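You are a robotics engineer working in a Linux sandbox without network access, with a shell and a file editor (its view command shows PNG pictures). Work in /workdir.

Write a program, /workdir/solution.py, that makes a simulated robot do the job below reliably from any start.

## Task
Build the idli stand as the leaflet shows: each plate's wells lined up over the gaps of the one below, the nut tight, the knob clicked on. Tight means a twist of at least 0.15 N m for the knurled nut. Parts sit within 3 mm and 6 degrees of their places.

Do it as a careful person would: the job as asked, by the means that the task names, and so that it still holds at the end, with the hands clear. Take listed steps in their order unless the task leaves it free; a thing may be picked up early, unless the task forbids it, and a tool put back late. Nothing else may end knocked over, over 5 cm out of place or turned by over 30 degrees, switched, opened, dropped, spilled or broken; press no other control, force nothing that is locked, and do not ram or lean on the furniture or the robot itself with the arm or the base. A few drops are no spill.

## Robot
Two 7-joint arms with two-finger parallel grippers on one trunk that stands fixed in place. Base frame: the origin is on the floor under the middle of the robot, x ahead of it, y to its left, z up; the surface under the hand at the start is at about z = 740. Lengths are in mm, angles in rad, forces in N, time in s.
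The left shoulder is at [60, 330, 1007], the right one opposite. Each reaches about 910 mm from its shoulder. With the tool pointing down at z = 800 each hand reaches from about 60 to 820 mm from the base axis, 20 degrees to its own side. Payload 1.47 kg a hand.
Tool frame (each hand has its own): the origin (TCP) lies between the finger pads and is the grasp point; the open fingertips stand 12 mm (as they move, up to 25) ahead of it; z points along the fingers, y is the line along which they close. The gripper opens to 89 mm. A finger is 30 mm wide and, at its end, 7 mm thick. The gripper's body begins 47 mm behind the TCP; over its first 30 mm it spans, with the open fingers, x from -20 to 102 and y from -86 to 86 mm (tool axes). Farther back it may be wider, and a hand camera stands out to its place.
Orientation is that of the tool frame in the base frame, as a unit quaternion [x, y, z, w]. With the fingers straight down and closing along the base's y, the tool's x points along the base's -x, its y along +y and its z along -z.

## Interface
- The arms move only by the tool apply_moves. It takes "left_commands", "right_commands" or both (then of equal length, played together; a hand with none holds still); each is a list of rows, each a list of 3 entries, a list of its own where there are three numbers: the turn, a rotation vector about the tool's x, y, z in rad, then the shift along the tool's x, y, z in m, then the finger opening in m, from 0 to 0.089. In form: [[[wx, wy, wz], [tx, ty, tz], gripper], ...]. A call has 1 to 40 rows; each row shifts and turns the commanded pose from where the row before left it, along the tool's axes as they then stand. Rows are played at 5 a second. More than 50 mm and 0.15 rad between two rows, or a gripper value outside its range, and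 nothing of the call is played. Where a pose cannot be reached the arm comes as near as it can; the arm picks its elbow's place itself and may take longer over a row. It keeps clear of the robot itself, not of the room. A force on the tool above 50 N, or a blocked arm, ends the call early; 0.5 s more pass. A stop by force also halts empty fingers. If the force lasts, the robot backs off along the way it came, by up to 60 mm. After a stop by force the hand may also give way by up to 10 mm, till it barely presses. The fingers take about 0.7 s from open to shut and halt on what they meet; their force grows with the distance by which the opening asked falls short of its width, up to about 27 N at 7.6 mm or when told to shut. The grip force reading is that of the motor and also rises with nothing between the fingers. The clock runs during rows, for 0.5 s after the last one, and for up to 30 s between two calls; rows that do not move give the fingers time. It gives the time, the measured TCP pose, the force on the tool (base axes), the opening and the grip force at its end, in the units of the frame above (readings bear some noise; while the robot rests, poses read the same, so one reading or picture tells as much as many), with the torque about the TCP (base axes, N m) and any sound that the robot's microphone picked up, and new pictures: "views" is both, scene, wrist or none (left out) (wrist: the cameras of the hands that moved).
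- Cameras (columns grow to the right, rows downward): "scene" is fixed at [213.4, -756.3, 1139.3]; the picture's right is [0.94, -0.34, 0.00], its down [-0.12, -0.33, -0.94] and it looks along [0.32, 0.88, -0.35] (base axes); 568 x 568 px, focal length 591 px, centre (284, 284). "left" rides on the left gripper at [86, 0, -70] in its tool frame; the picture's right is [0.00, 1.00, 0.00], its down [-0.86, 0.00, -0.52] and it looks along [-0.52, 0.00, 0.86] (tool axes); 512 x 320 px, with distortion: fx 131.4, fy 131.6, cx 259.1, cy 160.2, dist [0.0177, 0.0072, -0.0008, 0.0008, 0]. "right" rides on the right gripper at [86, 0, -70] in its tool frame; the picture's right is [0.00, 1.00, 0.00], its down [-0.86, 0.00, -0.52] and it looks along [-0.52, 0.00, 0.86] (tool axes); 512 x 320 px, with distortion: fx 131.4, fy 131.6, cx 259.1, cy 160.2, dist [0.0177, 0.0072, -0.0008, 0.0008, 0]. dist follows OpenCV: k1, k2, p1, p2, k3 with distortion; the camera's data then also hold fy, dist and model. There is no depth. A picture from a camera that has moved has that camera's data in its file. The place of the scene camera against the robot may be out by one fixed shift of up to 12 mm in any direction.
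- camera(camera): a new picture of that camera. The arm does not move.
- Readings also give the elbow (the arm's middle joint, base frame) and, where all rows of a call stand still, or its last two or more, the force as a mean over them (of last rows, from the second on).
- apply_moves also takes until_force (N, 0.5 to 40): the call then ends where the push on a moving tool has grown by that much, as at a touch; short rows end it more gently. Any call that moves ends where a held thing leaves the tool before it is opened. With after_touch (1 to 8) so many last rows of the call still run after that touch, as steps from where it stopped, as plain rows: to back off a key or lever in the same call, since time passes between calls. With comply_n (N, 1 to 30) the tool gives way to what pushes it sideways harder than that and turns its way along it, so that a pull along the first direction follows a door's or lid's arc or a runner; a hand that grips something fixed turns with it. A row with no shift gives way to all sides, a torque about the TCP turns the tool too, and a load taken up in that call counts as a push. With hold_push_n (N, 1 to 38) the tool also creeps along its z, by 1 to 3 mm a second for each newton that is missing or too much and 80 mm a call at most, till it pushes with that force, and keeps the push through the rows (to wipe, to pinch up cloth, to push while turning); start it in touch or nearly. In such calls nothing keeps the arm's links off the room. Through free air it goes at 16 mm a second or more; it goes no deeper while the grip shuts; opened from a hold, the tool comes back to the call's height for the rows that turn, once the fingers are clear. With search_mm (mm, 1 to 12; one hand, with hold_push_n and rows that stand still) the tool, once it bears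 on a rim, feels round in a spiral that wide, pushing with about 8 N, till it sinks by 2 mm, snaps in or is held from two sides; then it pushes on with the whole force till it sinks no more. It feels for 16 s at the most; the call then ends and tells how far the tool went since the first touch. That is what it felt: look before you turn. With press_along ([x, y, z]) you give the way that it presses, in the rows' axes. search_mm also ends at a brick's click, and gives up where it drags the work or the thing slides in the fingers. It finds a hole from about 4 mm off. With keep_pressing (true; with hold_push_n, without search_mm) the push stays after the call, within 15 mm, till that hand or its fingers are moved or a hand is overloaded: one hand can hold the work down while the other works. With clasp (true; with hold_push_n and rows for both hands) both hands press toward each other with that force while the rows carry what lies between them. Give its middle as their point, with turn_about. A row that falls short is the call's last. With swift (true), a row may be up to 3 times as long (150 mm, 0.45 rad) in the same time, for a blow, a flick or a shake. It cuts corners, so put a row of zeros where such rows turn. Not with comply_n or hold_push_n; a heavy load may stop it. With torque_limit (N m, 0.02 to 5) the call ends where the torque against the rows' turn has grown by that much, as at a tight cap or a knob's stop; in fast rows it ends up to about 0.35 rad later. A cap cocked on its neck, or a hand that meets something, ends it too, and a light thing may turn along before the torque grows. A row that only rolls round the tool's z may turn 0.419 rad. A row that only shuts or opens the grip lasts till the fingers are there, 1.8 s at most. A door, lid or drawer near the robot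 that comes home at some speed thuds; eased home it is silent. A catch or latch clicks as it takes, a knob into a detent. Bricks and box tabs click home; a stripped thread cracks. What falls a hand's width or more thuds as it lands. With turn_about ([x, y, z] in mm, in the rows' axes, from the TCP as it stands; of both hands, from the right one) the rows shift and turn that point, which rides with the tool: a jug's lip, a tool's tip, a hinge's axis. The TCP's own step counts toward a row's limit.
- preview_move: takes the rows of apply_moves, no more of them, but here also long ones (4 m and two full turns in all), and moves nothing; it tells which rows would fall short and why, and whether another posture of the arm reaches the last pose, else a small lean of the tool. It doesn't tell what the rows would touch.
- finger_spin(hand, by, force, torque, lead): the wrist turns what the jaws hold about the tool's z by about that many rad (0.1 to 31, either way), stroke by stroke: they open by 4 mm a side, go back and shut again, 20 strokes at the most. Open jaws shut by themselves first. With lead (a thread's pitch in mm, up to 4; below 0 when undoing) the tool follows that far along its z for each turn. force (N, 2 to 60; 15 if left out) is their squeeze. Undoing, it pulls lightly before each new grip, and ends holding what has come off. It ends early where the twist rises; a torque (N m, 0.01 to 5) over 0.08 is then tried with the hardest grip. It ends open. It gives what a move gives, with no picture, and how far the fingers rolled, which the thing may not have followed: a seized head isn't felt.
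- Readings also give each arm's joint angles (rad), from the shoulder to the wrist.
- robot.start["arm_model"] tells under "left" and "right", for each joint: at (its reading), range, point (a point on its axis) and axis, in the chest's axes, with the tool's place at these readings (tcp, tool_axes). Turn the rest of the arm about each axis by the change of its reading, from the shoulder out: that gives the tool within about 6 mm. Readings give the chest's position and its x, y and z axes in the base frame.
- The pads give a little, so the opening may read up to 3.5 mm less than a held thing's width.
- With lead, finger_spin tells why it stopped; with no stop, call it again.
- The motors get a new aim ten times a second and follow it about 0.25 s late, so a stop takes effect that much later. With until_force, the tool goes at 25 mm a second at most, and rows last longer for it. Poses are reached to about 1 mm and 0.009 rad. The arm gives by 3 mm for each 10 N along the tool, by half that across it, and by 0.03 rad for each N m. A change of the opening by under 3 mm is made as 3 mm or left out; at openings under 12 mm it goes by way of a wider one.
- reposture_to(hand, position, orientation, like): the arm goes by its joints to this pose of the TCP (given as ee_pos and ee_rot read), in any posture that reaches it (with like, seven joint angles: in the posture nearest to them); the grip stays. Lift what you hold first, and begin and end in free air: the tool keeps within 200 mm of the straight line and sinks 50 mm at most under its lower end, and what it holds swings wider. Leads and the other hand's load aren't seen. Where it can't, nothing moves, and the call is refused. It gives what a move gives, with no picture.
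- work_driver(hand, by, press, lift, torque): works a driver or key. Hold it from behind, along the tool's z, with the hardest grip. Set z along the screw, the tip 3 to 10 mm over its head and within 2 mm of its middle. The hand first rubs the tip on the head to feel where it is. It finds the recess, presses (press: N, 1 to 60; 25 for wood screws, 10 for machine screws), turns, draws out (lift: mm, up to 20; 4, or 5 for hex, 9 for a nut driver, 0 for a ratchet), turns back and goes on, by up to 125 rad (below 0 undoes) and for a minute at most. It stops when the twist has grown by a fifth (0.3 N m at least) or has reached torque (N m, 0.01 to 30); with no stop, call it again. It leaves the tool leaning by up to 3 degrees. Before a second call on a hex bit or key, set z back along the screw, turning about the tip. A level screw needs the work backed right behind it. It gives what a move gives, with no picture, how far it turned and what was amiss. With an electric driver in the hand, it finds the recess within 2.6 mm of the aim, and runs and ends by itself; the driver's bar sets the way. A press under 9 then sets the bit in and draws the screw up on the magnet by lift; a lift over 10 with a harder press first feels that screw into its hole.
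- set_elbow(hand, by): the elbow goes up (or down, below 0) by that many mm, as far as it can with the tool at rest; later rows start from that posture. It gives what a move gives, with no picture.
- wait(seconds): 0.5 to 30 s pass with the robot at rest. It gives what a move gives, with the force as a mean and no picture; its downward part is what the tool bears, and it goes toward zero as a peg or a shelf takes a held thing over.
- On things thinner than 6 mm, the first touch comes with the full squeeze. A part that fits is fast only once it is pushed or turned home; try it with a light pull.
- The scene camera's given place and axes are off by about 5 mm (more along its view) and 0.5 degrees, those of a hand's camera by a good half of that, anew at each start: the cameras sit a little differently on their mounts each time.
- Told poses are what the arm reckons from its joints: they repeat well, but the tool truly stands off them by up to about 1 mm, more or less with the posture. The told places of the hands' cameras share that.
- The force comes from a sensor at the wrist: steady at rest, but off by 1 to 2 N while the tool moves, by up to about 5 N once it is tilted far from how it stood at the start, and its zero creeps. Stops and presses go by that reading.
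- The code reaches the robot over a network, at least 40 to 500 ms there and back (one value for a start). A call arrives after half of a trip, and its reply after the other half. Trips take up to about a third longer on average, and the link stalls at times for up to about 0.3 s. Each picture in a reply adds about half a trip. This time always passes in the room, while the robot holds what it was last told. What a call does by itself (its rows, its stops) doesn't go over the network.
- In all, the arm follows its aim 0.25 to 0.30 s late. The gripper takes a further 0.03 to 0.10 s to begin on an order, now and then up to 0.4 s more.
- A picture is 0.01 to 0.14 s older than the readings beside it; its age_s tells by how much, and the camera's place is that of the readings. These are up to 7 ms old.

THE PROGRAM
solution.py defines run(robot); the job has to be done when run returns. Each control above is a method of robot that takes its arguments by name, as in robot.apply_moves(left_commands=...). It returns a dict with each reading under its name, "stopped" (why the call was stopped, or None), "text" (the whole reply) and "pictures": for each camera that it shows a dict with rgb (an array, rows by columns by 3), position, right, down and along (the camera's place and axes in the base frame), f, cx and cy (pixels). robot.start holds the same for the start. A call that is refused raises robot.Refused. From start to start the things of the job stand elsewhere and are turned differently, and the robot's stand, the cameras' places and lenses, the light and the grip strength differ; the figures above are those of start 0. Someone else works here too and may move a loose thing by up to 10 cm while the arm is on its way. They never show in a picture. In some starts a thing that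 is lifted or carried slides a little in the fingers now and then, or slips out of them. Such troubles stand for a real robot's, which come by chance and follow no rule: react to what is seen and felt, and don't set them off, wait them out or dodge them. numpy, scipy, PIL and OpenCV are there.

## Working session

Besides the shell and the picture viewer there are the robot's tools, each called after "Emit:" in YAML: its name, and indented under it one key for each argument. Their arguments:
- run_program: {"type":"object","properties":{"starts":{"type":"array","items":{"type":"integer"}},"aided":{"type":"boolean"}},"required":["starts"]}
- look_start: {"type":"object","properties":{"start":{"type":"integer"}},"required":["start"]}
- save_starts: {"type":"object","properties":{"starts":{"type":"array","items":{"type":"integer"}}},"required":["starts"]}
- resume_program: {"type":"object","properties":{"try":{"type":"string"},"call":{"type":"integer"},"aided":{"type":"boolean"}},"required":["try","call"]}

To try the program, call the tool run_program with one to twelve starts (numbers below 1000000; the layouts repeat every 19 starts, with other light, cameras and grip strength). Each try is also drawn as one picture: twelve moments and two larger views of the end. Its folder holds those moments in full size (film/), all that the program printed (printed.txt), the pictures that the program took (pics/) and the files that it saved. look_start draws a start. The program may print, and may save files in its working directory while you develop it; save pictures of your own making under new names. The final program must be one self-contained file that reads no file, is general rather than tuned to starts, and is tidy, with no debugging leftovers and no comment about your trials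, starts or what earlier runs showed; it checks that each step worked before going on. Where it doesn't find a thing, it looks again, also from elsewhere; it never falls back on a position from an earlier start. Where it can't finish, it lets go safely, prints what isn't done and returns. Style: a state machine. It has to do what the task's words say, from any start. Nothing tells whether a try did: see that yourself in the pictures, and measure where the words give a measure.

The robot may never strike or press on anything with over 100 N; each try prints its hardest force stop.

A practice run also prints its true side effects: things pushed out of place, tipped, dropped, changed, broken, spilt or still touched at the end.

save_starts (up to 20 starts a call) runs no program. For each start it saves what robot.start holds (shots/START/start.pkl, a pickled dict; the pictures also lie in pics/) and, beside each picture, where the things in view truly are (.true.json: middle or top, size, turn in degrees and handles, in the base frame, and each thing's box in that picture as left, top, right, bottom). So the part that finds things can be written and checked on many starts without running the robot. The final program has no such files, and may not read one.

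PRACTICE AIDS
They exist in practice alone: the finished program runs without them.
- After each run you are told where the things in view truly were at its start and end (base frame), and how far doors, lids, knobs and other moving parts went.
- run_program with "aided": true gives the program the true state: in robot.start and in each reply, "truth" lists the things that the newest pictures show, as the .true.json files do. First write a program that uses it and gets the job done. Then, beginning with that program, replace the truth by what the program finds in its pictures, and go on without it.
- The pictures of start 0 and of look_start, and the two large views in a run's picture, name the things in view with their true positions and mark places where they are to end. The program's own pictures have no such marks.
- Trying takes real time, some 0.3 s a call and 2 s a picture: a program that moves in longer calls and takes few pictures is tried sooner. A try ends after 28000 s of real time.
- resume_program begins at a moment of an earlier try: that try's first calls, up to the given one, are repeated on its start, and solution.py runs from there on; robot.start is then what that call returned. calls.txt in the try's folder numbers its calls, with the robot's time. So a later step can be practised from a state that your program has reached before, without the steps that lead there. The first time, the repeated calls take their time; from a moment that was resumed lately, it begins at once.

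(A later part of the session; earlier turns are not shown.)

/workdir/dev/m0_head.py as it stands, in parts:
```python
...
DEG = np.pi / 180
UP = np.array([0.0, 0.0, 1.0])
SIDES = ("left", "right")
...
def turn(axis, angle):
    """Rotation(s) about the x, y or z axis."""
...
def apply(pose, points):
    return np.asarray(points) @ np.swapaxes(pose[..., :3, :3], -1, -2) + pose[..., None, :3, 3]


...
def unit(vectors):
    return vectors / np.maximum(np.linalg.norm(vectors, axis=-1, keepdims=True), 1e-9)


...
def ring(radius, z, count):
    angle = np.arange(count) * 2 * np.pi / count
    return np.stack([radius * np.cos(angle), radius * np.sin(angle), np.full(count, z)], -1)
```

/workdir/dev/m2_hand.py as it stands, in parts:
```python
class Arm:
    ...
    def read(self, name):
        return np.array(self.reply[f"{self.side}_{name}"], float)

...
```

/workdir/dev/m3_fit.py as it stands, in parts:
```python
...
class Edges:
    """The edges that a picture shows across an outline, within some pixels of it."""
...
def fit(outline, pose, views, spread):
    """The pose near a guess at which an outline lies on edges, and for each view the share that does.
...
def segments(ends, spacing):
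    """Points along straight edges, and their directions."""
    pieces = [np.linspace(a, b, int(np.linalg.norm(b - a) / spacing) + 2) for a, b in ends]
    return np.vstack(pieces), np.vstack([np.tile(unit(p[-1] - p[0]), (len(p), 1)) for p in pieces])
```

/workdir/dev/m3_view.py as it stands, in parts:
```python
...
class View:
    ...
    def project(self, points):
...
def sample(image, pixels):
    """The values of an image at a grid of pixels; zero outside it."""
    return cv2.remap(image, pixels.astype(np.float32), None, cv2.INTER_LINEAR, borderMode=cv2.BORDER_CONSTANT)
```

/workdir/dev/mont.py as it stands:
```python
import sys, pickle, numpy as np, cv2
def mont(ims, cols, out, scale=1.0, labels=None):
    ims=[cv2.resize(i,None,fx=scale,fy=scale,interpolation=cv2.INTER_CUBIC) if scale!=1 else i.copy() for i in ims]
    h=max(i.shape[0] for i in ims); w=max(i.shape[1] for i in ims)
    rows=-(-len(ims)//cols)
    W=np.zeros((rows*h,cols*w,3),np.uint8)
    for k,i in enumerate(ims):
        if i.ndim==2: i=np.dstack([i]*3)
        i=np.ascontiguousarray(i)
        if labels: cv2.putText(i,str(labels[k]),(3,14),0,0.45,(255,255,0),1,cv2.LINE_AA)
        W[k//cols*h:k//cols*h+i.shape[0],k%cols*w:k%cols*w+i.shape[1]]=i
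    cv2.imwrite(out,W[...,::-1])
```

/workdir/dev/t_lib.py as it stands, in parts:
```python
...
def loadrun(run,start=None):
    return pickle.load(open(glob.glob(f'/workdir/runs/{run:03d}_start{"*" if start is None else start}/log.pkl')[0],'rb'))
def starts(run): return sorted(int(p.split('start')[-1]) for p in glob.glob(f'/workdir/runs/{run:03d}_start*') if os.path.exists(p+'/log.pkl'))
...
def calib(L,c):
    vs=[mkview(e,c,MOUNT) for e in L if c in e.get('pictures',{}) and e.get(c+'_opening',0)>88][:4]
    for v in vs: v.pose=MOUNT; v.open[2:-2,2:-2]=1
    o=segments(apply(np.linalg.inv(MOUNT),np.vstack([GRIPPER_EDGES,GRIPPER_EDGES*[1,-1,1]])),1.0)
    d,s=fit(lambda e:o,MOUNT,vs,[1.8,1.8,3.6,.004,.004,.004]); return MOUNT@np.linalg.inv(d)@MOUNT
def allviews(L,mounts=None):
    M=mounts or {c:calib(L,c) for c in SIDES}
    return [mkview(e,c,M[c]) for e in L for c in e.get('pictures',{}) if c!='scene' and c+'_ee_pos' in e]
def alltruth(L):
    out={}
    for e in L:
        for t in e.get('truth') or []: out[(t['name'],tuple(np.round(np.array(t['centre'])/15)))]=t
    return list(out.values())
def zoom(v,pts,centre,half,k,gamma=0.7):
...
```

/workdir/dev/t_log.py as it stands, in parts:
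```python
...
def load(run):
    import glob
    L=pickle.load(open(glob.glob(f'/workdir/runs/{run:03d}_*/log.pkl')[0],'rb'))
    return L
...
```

View /tmp/a.png

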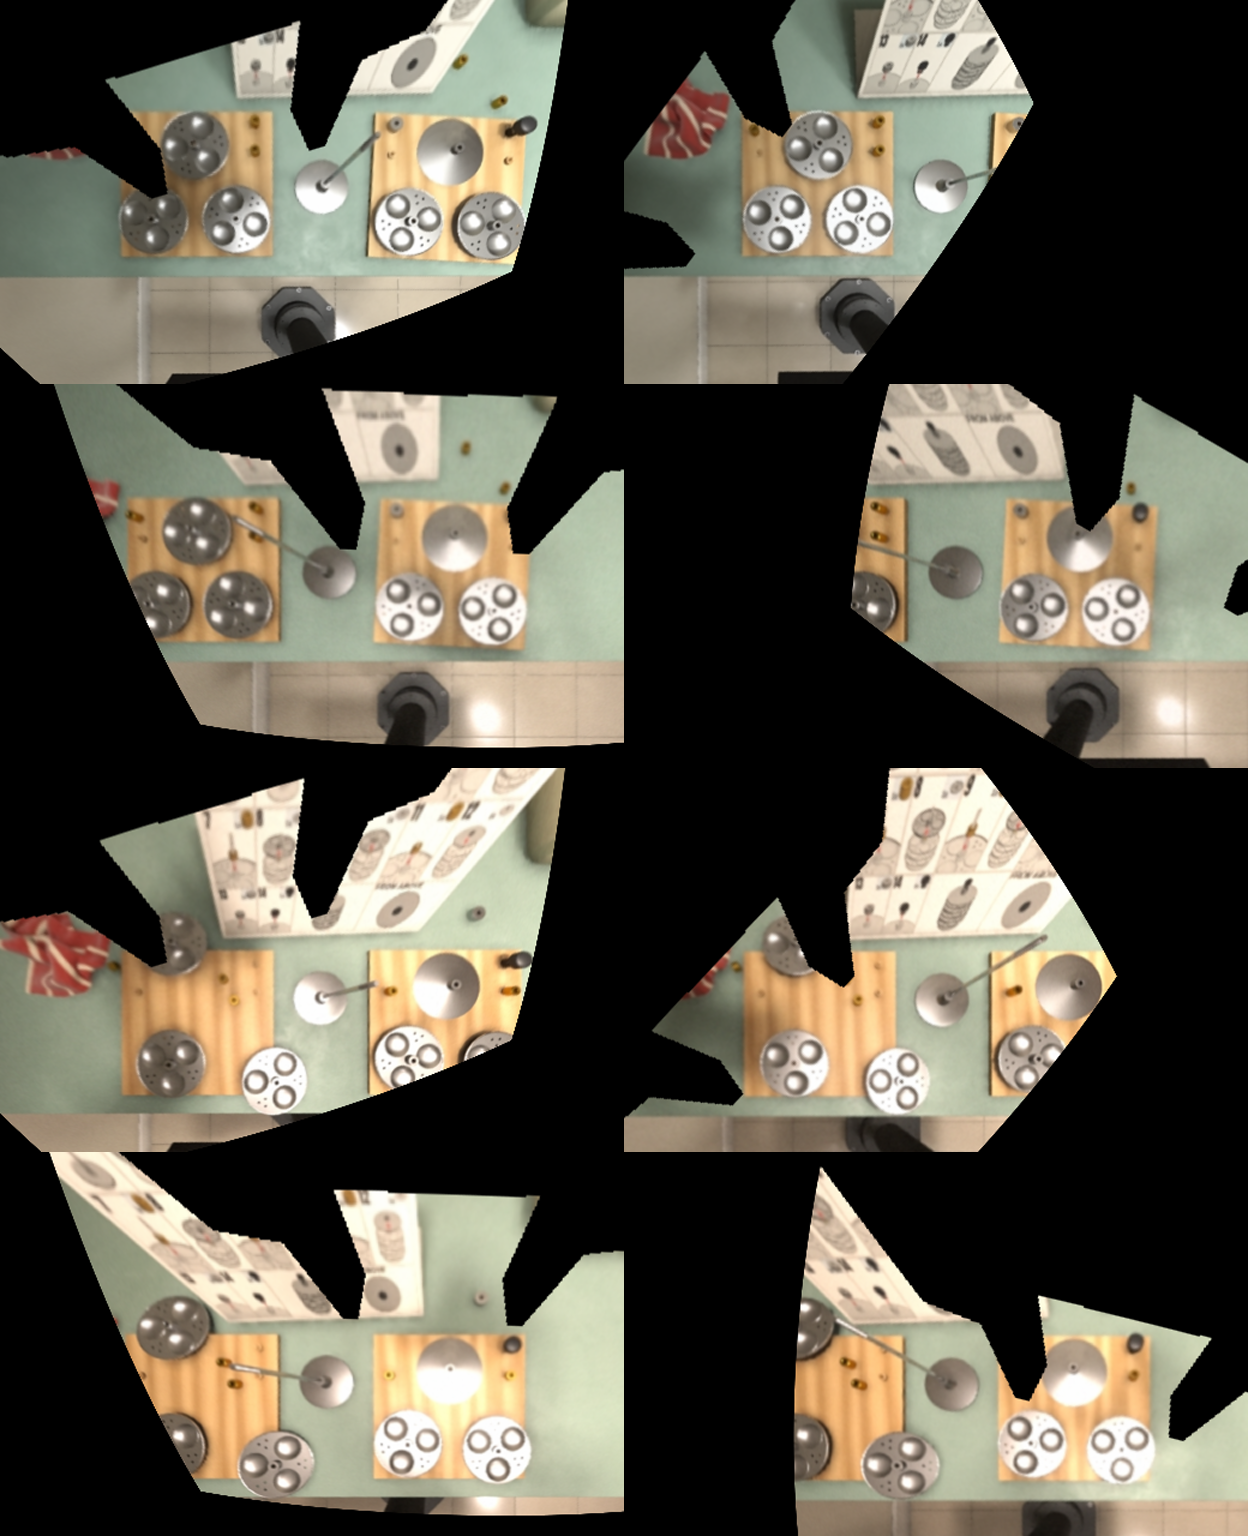

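```bash
cd /workdir/dev; cat > t_col.py <<'E'
exec(open('t_lib.py').read())
X,Y=np.meshgrid(np.arange(1000,200,-2.5),np.arange(780,-520,-2.5),indexing='ij'); G=np.stack([X,Y,0*X+757],-1)
pts={k:[] for k in 'table wood plate hood foot spacer nut knob'.split()}
for s in starts(15):
    L=loadrun(15,s); T=alltruth(L)
    for v in allviews(L):
        lg=np.log(v.rgb+12); F=np.dstack([lg[...,0]-lg[...,1],lg[...,2]-lg[...,1],lg.mean(2)]).astype(np.float32)
        uv=v.project(G); f=sample(F,uv); ok=sample(v.open,uv)>0.99
        c=f[ok]; ref=np.median(c[c[:,0]<np.percentile(c[:,0],20)],0)
        def add(k,P):
            uv=v.project(np.array(P,float)[None]); x=sample(F,uv)[0][sample(v.open,uv)[0]>0.99]; pts[k]+=list(x-ref)
        for t in T:
            c=np.array(t['centre']); n=t['name']
            if n=='idli plate': add('plate',np.vstack([ring(r,0,9) for r in (20,40,55)])+c)
            if n=='drip hood': add('hood',np.vstack([ring(r,0,19) for r in (20,40,55)])+c-5*UP)
            if 'foot' in n: add('foot',np.vstack([ring(r,0,19) for r in (20,45)])+c-88*UP); add('table',ring(75,0,50)+c-92*UP)
            if 'spacer' in n: add('spacer',ring(5,0,6)+c)
            if 'nut' in n: add('nut',ring(7,0,12)+c)
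            if 'knob' in n: add('knob',ring(7,8,12)+c)
            if 'board' in n: add('wood',np.array([[x,y,0] for x in (140,150) for y in range(-60,60,5)]+[[x,y,0] for x in (-155,) for y in range(-140,140,9)])+c)
im=np.full((900,1300,3),255,np.uint8)
col=dict(table=(0,160,0),wood=(255,140,0),plate=(120,120,120),hood=(0,0,255),foot=(0,200,200),spacer=(255,0,0),nut=(255,0,255),knob=(0,0,0))
for k,p in pts.items():
    p=np.array(p); print(k,len(p),*[np.percentile(p[:,i],[2,20,50,80,98]) for i in range(3)])
    for a,b,l in p[np.random.permutation(len(p))[:1200]]:
        cv2.circle(im,(int(100+a*700),int(200-b*600)),1,col[k],-1); cv2.circle(im,(int(750+a*700),int(250-l*300)),1,col[k],-1)
cv2.imwrite('/tmp/a.png',im[...,::-1])
E
python3 t_col.py
```

```text
table 4371 [-0.01 -0.    0.    0.02  0.03] [-0.01  0.    0.01  0.02  0.03] [-0.17 -0.01  0.08  0.3   0.46]
wood 11419 [0.05 0.12 0.18 0.25 0.33] [-0.25 -0.16 -0.08 -0.    0.09] [-0.61 -0.2   0.06  0.3   0.57]
plate 9529 [0.05 0.12 0.14 0.15 0.17] [-0.01  0.03  0.07  0.1   0.15] [-0.73 -0.44 -0.02  0.45  0.77]
hood 4443 [0.04 0.13 0.14 0.16 0.19] [-0.02  0.02  0.05  0.09  0.15] [-0.38 -0.14  0.11  0.47  0.79]
foot 3398 [0.07 0.13 0.14 0.15 0.16] [0.01 0.03 0.06 0.09 0.15] [-0.65 -0.43 -0.06  0.37  0.85]
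spacer 2262 [0.16 0.34 0.42 0.46 0.55] [-1.17 -0.9  -0.73 -0.57 -0.08] [-1.4  -0.85 -0.55 -0.28  0.32]
nut 835 [0.07 0.13 0.16 0.18 0.22] [-0.05 -0.    0.02  0.04  0.07] [-0.51 -0.21 -0.02  0.17  0.54]
knob 658 [0.1  0.13 0.14 0.15 0.17] [0.02 0.06 0.07 0.09 0.1 ] [-0.9  -0.65 -0.39 -0.15  0.19]
```

View /tmp/a.png

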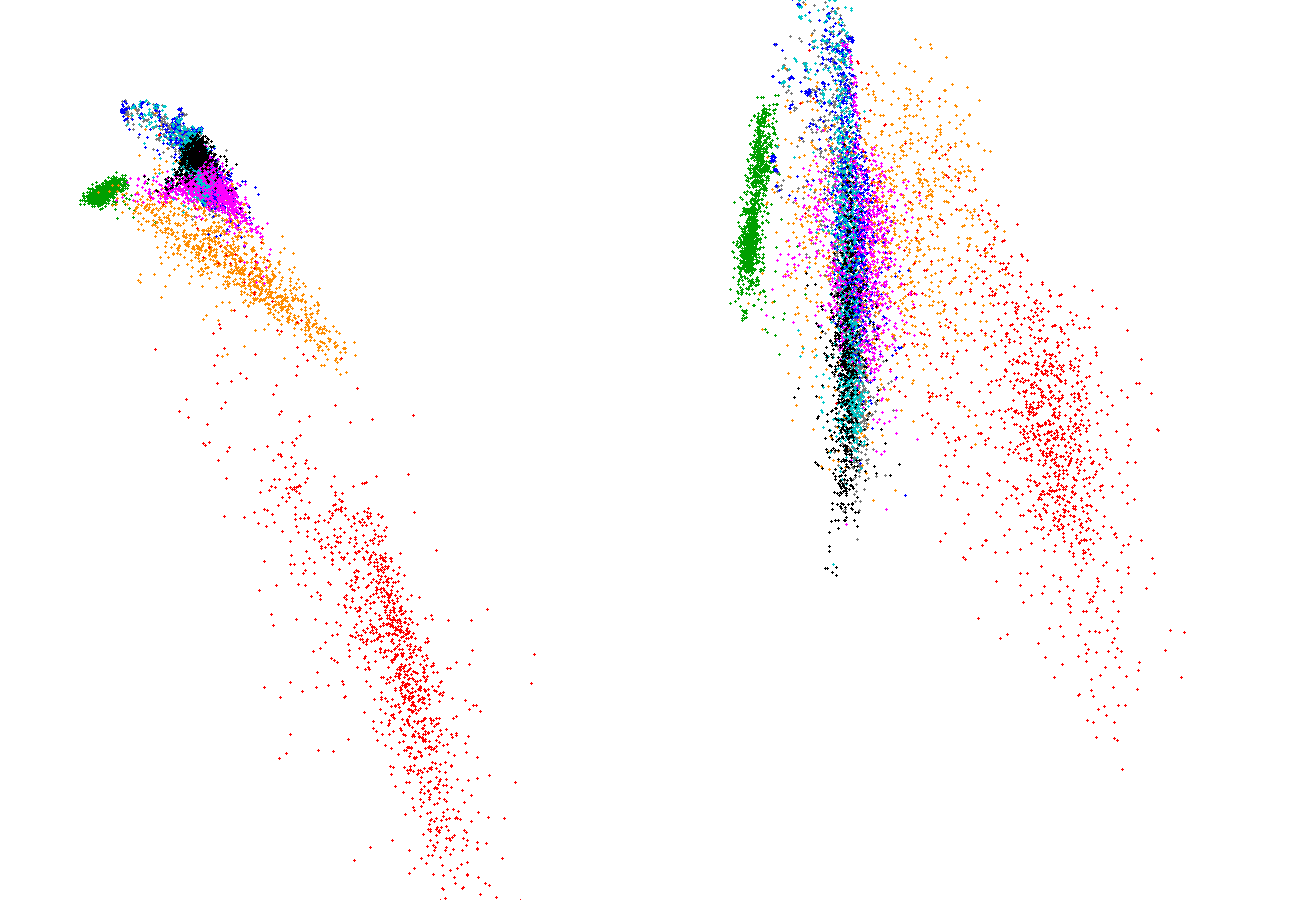

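```bash
cd /workdir/dev
python3 - <<'E'
exec(open('t_lib.py').read())
L8=loadrun(8); L8b=[L8[0]]; M={c:calib(L8,c) for c in SIDES}; pickle.dump(M,open('/tmp/M0.pkl','wb'))
V=allviews(L8,M); V10=allviews(loadrun(10),M); V12=allviews(loadrun(12),M)
def crop(v,x0,y0,w,h,k): 
    return cv2.resize((255*(v.raw[y0:y0+h,x0:x0+w]/255.)**0.7).astype(np.uint8),None,fx=k,fy=k,interpolation=cv2.INTER_CUBIC)
g=lambda V,tag,kind,i:[v for v in V if v.e['tag']==tag and v.e['extra'].get('kind')==kind][i]
ims=[crop(g(V,'pre','plate',2),160,60,200,130,3.5),crop(g(V,'lift','plate',0),160,90,200,130,3.5),crop(g(V10,'pre','hood',2),160,60,200,130,3.5),crop(g(V10,'hover','hood',0),160,90,200,130,3.5),
  np.hstack([crop(g(V,'pre','spacer',2),235,120,50,65,7),crop(g(V,'near','spacer',0),235,135,50,65,7)]),np.hstack([crop(g(V10,'pre','nut',2),235,120,50,65,7),crop(g(V10,'near','nut',0),235,135,50,65,7)]),
  np.hstack([crop(g(V12,'pre','knob',2),235,120,50,65,7),crop(g(V12,'near','knob',0),235,135,50,65,7)]),crop(g(V,'near','plate',0),160,0,200,130,3.5)]
mont(ims,2,'/tmp/a.png')
E
```

```text
(no output)
```

View /tmp/a.png

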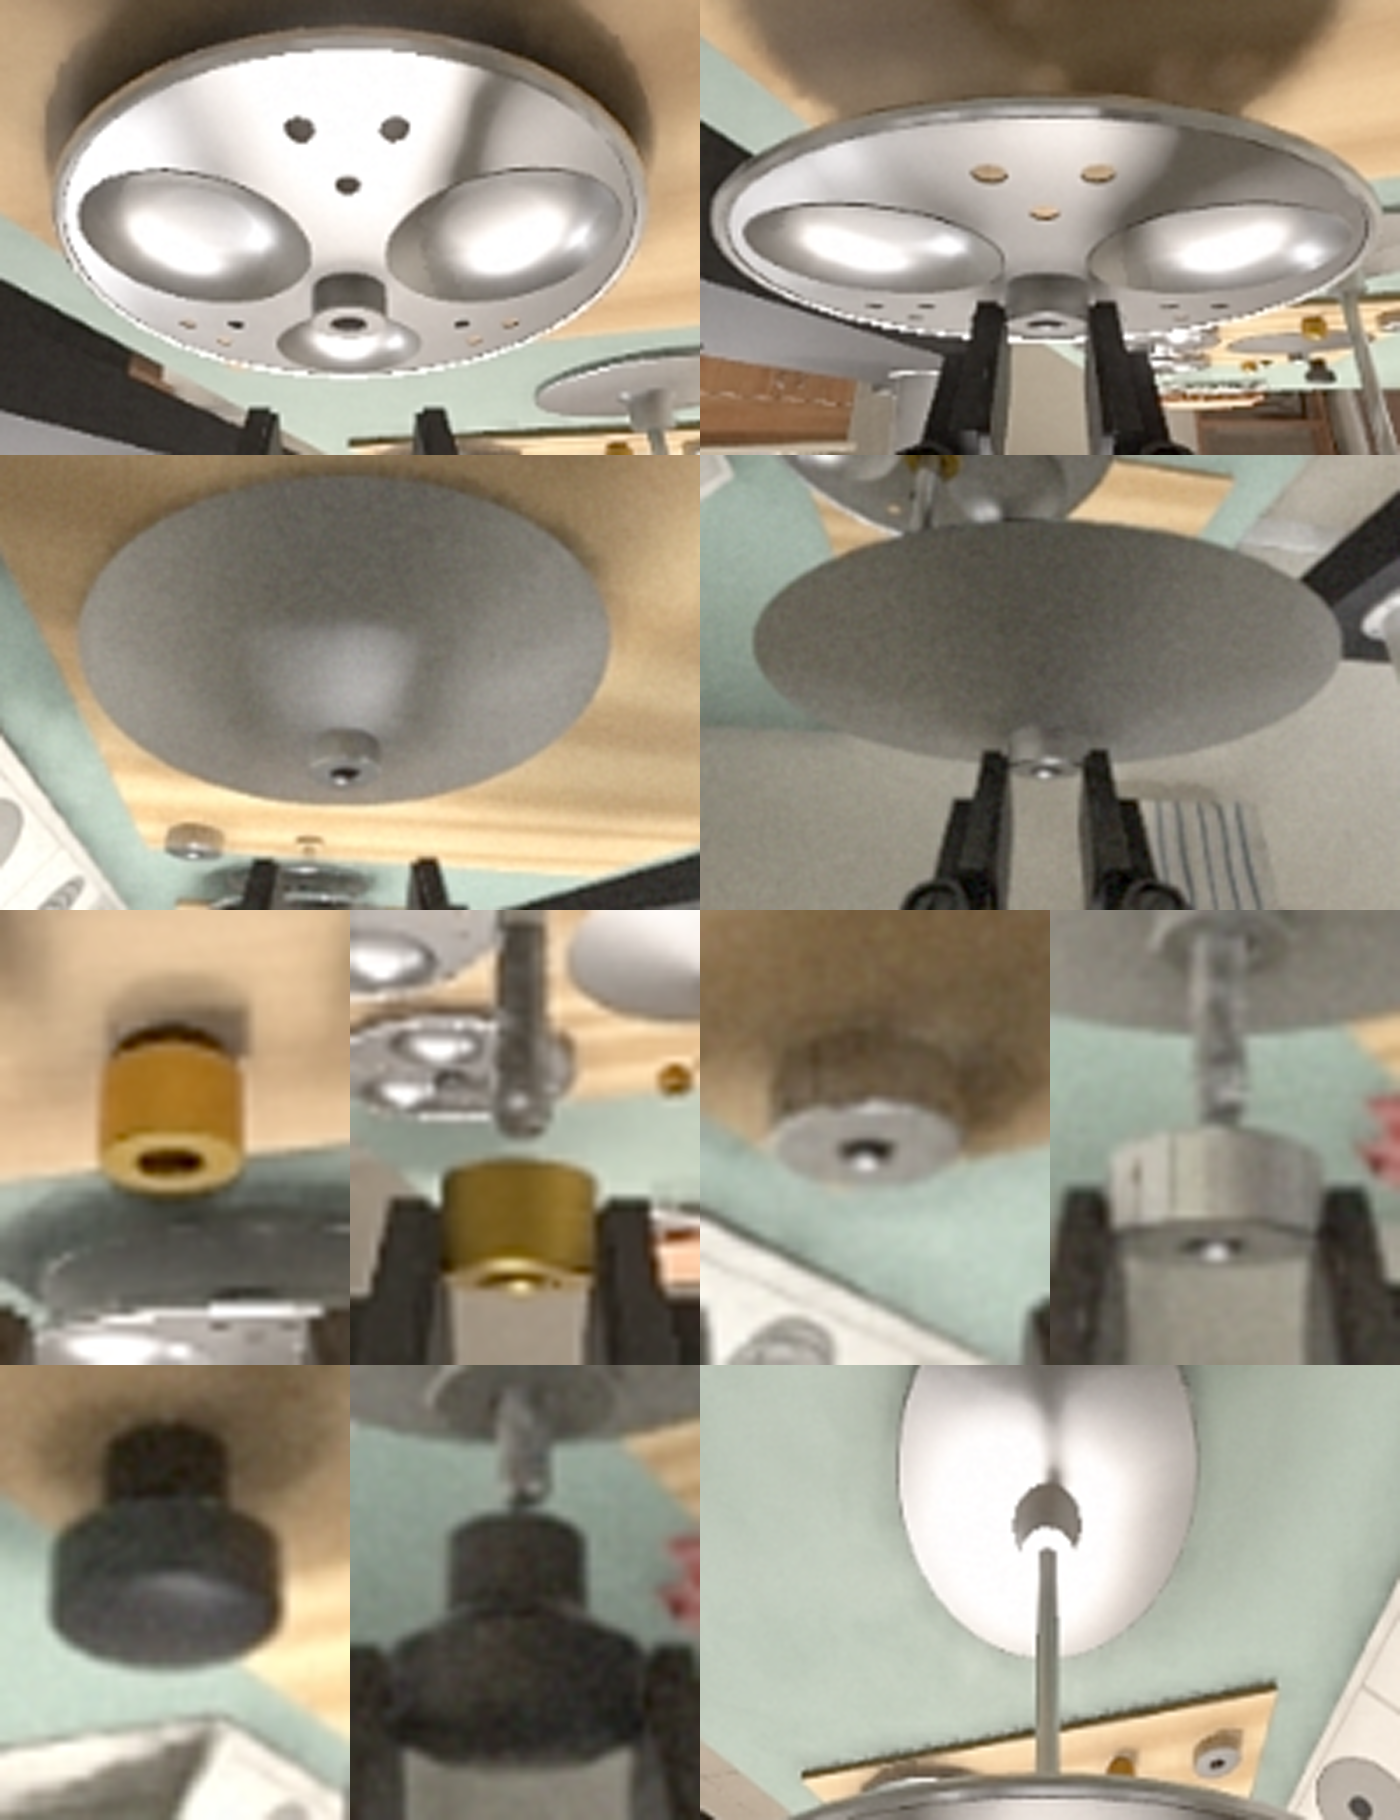

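```bash
cd /workdir/dev; cat > m3_shape.py <<'E'


@dataclass(frozen=True)
class Shape:
    """A solid round the z axis, as far as it makes edges in a picture."""
    cylinders: tuple            # (radius, bottom, top)
    circles: tuple = ()         # (distance from the axis, direction, z, radius) of holes and wells
    bead: tuple = ()            # (radius, z, half the thickness) of a rolled rim

    def hides(self, points, eye):
        rays = eye - points
        nearest = -(points[:, :2] * rays[:, :2]).sum(1) / np.maximum((rays[:, :2] ** 2).sum(1), 1e-9)
        hidden = np.zeros(len(points), bool)
        for radius, bottom, top in self.cylinders:
            enter, leave = np.sort(np.clip((np.array([[bottom + 0.1], [top - 0.1]]) - points[:, 2])
                                           / (rays[:, 2] + 1e-9), 0, 1), 0)
            passing = points + np.clip(nearest, enter, leave)[:, None] * rays
            hidden |= (leave > enter) & (np.hypot(passing[:, 0], passing[:, 1]) < radius - 0.05)
        return hidden

    def contours(self, eye):
        """Points of all edges, hidden or not, and their directions."""
        spacing = max(np.linalg.norm(eye) / 100, 1.0)

        def circle(radius, z):
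            points = ring(radius, z, int(np.clip(5 * np.ceil(radius) / spacing, 8, 120)))
            return points, unit(np.cross(UP, points))

        pieces = []
        for radius, bottom, top in self.cylinders:
            pieces += [circle(radius, z) for z in ((top,) if top - bottom < 1 else (bottom, top))]
            if top - bottom > 4:
                spread = np.arccos(radius / max(np.hypot(*eye[:2]), radius))
                sides = turn("z", np.arctan2(eye[1], eye[0]) + np.array([spread, -spread]))
                pieces.append(segments(apply(sides, [(radius, 0, bottom + 1.5), (radius, 0, top - 1.5)]), spacing))
        for distance, direction, z, radius in self.circles:
            points, tangents = circle(radius, z)
            pieces.append((points + distance * turn("z", direction)[:3, 0], tangents))
        if self.bead:
            points, tangents = circle(*self.bead[:2])
            outward = unit(np.cross(tangents, eye - points)) * np.sign(eye[2])
            pieces.append((points + self.bead[2] * outward, tangents))
        return tuple(map(np.vstack, zip(*pieces)))

    def __call__(self, eye):
        points, tangents = self.contours(eye)
        seen = ~self.hides(points, eye)
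        return points[seen], tangents[seen]
E
cat > t_shape.py <<'E'
exec(open('t_lib.py').read()); exec(open('m3_shape.py').read())
M=pickle.load(open('/tmp/M0.pkl','rb')); 
groups={}
for run in (8,10,12):
    for v in allviews(loadrun(run),M):
        x=v.e['extra']
        if v.e['tag']=='pre': groups.setdefault((x['kind'],run,x['step']),[x['pose'],[]])[1].append(v)
def plate(p):
    R,zb,rb,zs,dw,rw,d1,d2,a2,rh,rh2,Rh,zt,rbore=p
    c=[(dw,k*120*DEG,zs,rw) for k in range(3)]+[(d,(60+k*120+a)*DEG,zs,r) for k in range(3) for d,a,r in ((d1,0,rh),(d2,a2,rh2),(d2,-a2,rh2))]
    return Shape(((Rh,zs,zt),),tuple(c)+((0,0,zt,rbore),),(R,zb,rb))
models={'plate':(plate,[66.7,2,1.3,2,39.5,24.5,41,54.6,8.5,2.2,2.2,10,11,4.8],[1,1,1,1,1,1,1,1,1,1,1,1,1,1]),
 'hood':(lambda p:Shape(((p[0],p[1]-0.5,p[1]),(p[2],p[3],p[4])),((0,0,p[4],p[5]),)),[68,-9,10,3,11,4.8],[1,0.01,1,1,1,1]),
 'spacer':(lambda p:Shape(((p[0],0,p[1]),),((0,0,p[1],p[2]),)),[10,13,4.8],[1,1,1]),
 'nut':(lambda p:Shape(((p[0],0,p[1]),),((0,0,p[1],p[2]),)),[14,12,4],[1,1,1]),
 'knob':(lambda p:Shape(((p[0],0,p[1]),(p[2],p[1],p[3]))),[9,17,17,31],[1,1,1,1])}
def learn(make,p,sig,sets,spread):
    p=np.array(p,float); p0=p.copy(); poses=[g[0] for g in sets]
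    for it in range(4):
        sh=make(p); A=np.diag(1/np.square(sig)); b=-A@(p-p0); sup=[]
        for gi,(pose0,vs) in enumerate(sets):
            pose,s=fit(sh,pose0,vs,spread); poses[gi]=pose; sup.append(s); Jp=[];Jg=[];O=[];W=[]
            for v in vs:
                eye=apply(np.linalg.inv(pose),[v.eye])[0]; P,_=sh.contours(eye); vis=~sh.hides(P,eye); e=Edges(v,pose,sh,3)
                px=v.project(apply(pose,P[vis])); keep=np.array([(np.abs(e.pixels-q).sum(1)<1e-6).any() for q in px]); cols=[]
                if keep.sum()!=len(e.pixels): continue
                for k in range(len(p)):
                    for d in (-1e-4,1e-4):
                        q=p.copy(); q[k]+=d; P2=make(q).contours(eye)[0]
                        if len(P2)==len(P): break
                    cols.append(((v.project(apply(pose,P2[vis]))-px)[keep]*e.normal).sum(1)/d)
                o,t=e.nearest(1.0); Jp.append(e.jacobian); Jg.append(np.array(cols).T); O.append(o); W.append(t/0.5**2)
            Jp,Jg,O,W=np.vstack(Jp),np.vstack(Jg),np.concatenate(O),np.concatenate(W)
            Hi=np.linalg.inv(Jp.T*W@Jp+np.diag(1/np.maximum(spread,1e-6)**2)); B=Jg.T*W@Jp
            A+=Jg.T*W@Jg-B@Hi@B.T; b+=Jg.T*W@O-B@Hi@(Jp.T*W@O)
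        p=p+np.linalg.solve(A,b)
    return p,poses,sup
if __name__=='__main__':
  ims=[]
  for kind,(make,p,sig) in models.items():
    sets=[g for k,g in groups.items() if k[0]==kind]
    p,poses,sup=learn(make,p,sig,sets,np.array([3,3,3,.03,.03,.06 if kind=='plate' else 0]))
    print(kind,p)
    for g,q,s in zip(sets,poses,sup): x=np.linalg.inv(g[0])@q; print('   ',g[1][0].side,q[:3,3]-g[0][:3,3],Rotation.from_matrix(x[:3,:3]).as_rotvec()/DEG,s)
    for v in sets[0][1][1:]:
        big=kind in('plate','hood'); ims.append(zoom(v,apply(poses[0],make(p)(apply(np.linalg.inv(poses[0]),[v.eye])[0])[0]),poses[0][:3,3]+(0 if not big else (v.eye-poses[0][:3,3])*[.2,.2,0]),*((100,2) if big else (25,8))))
  mont(ims,4,'/tmp/a.png')
E
python3 t_shape.py
```

```text
plate [70.13  2.51 -0.5   1.4  40.32 25.82 41.94 55.51  8.29  2.29  2.34 10.4  11.07  4.34]
    left [-0.54 -1.69 -1.05] [ 0.46 -0.11  0.03] [0.88 0.83 0.79]
    left [-1.31 -1.2  -0.89] [0.33 0.2  0.11] [0.77 0.86 0.79]
    left [ 0.93  1.03 -1.  ] [-0.16  0.02  0.19] [0.77 0.73 0.67]
    right [-0.    1.32 -1.22] [-0.33  0.59  0.18] [0.65 0.63 0.59]
    right [-0.32  1.21 -1.03] [ 0.43  0.27 -0.07] [0.63 0.59 0.62]
hood [70.59 -9.   10.46  0.41  8.75  4.01]
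    right [-0.19  1.41  1.04] [-0.24  0.16  0.  ] [0.72 0.78 0.71]
spacer [ 9.78 12.37  4.37]
    left [-0.6  -1.65  0.11] [-0.01 -0.56  0.  ] [0.79 0.86 0.88]
    left [-0.35 -1.78  0.05] [ 0.76 -0.77 -0.01] [0.8  0.87 0.85]
    left [ 0.61 -1.56  0.09] [-0.34 -0.61 -0.  ] [0.83 0.84 0.81]
    right [ 0.16  2.37 -0.57] [ 1.16 -0.82 -0.  ] [0.78 0.76 0.8 ]
    right [ 1.01  1.78 -0.17] [ 0.34  0.17 -0.  ] [0.8  0.81 0.81]
nut [13.76 11.03  3.82]
    right [ 0.34  1.24 -0.13] [ 1.36 -0.75 -0.01] [0.73 0.77 0.72]
knob [ 9.43 16.22 16.4  27.61]
    right [ 0.61  1.45 -0.11] [0.19 0.76 0.  ] [0.84 0.82 0.84]
```

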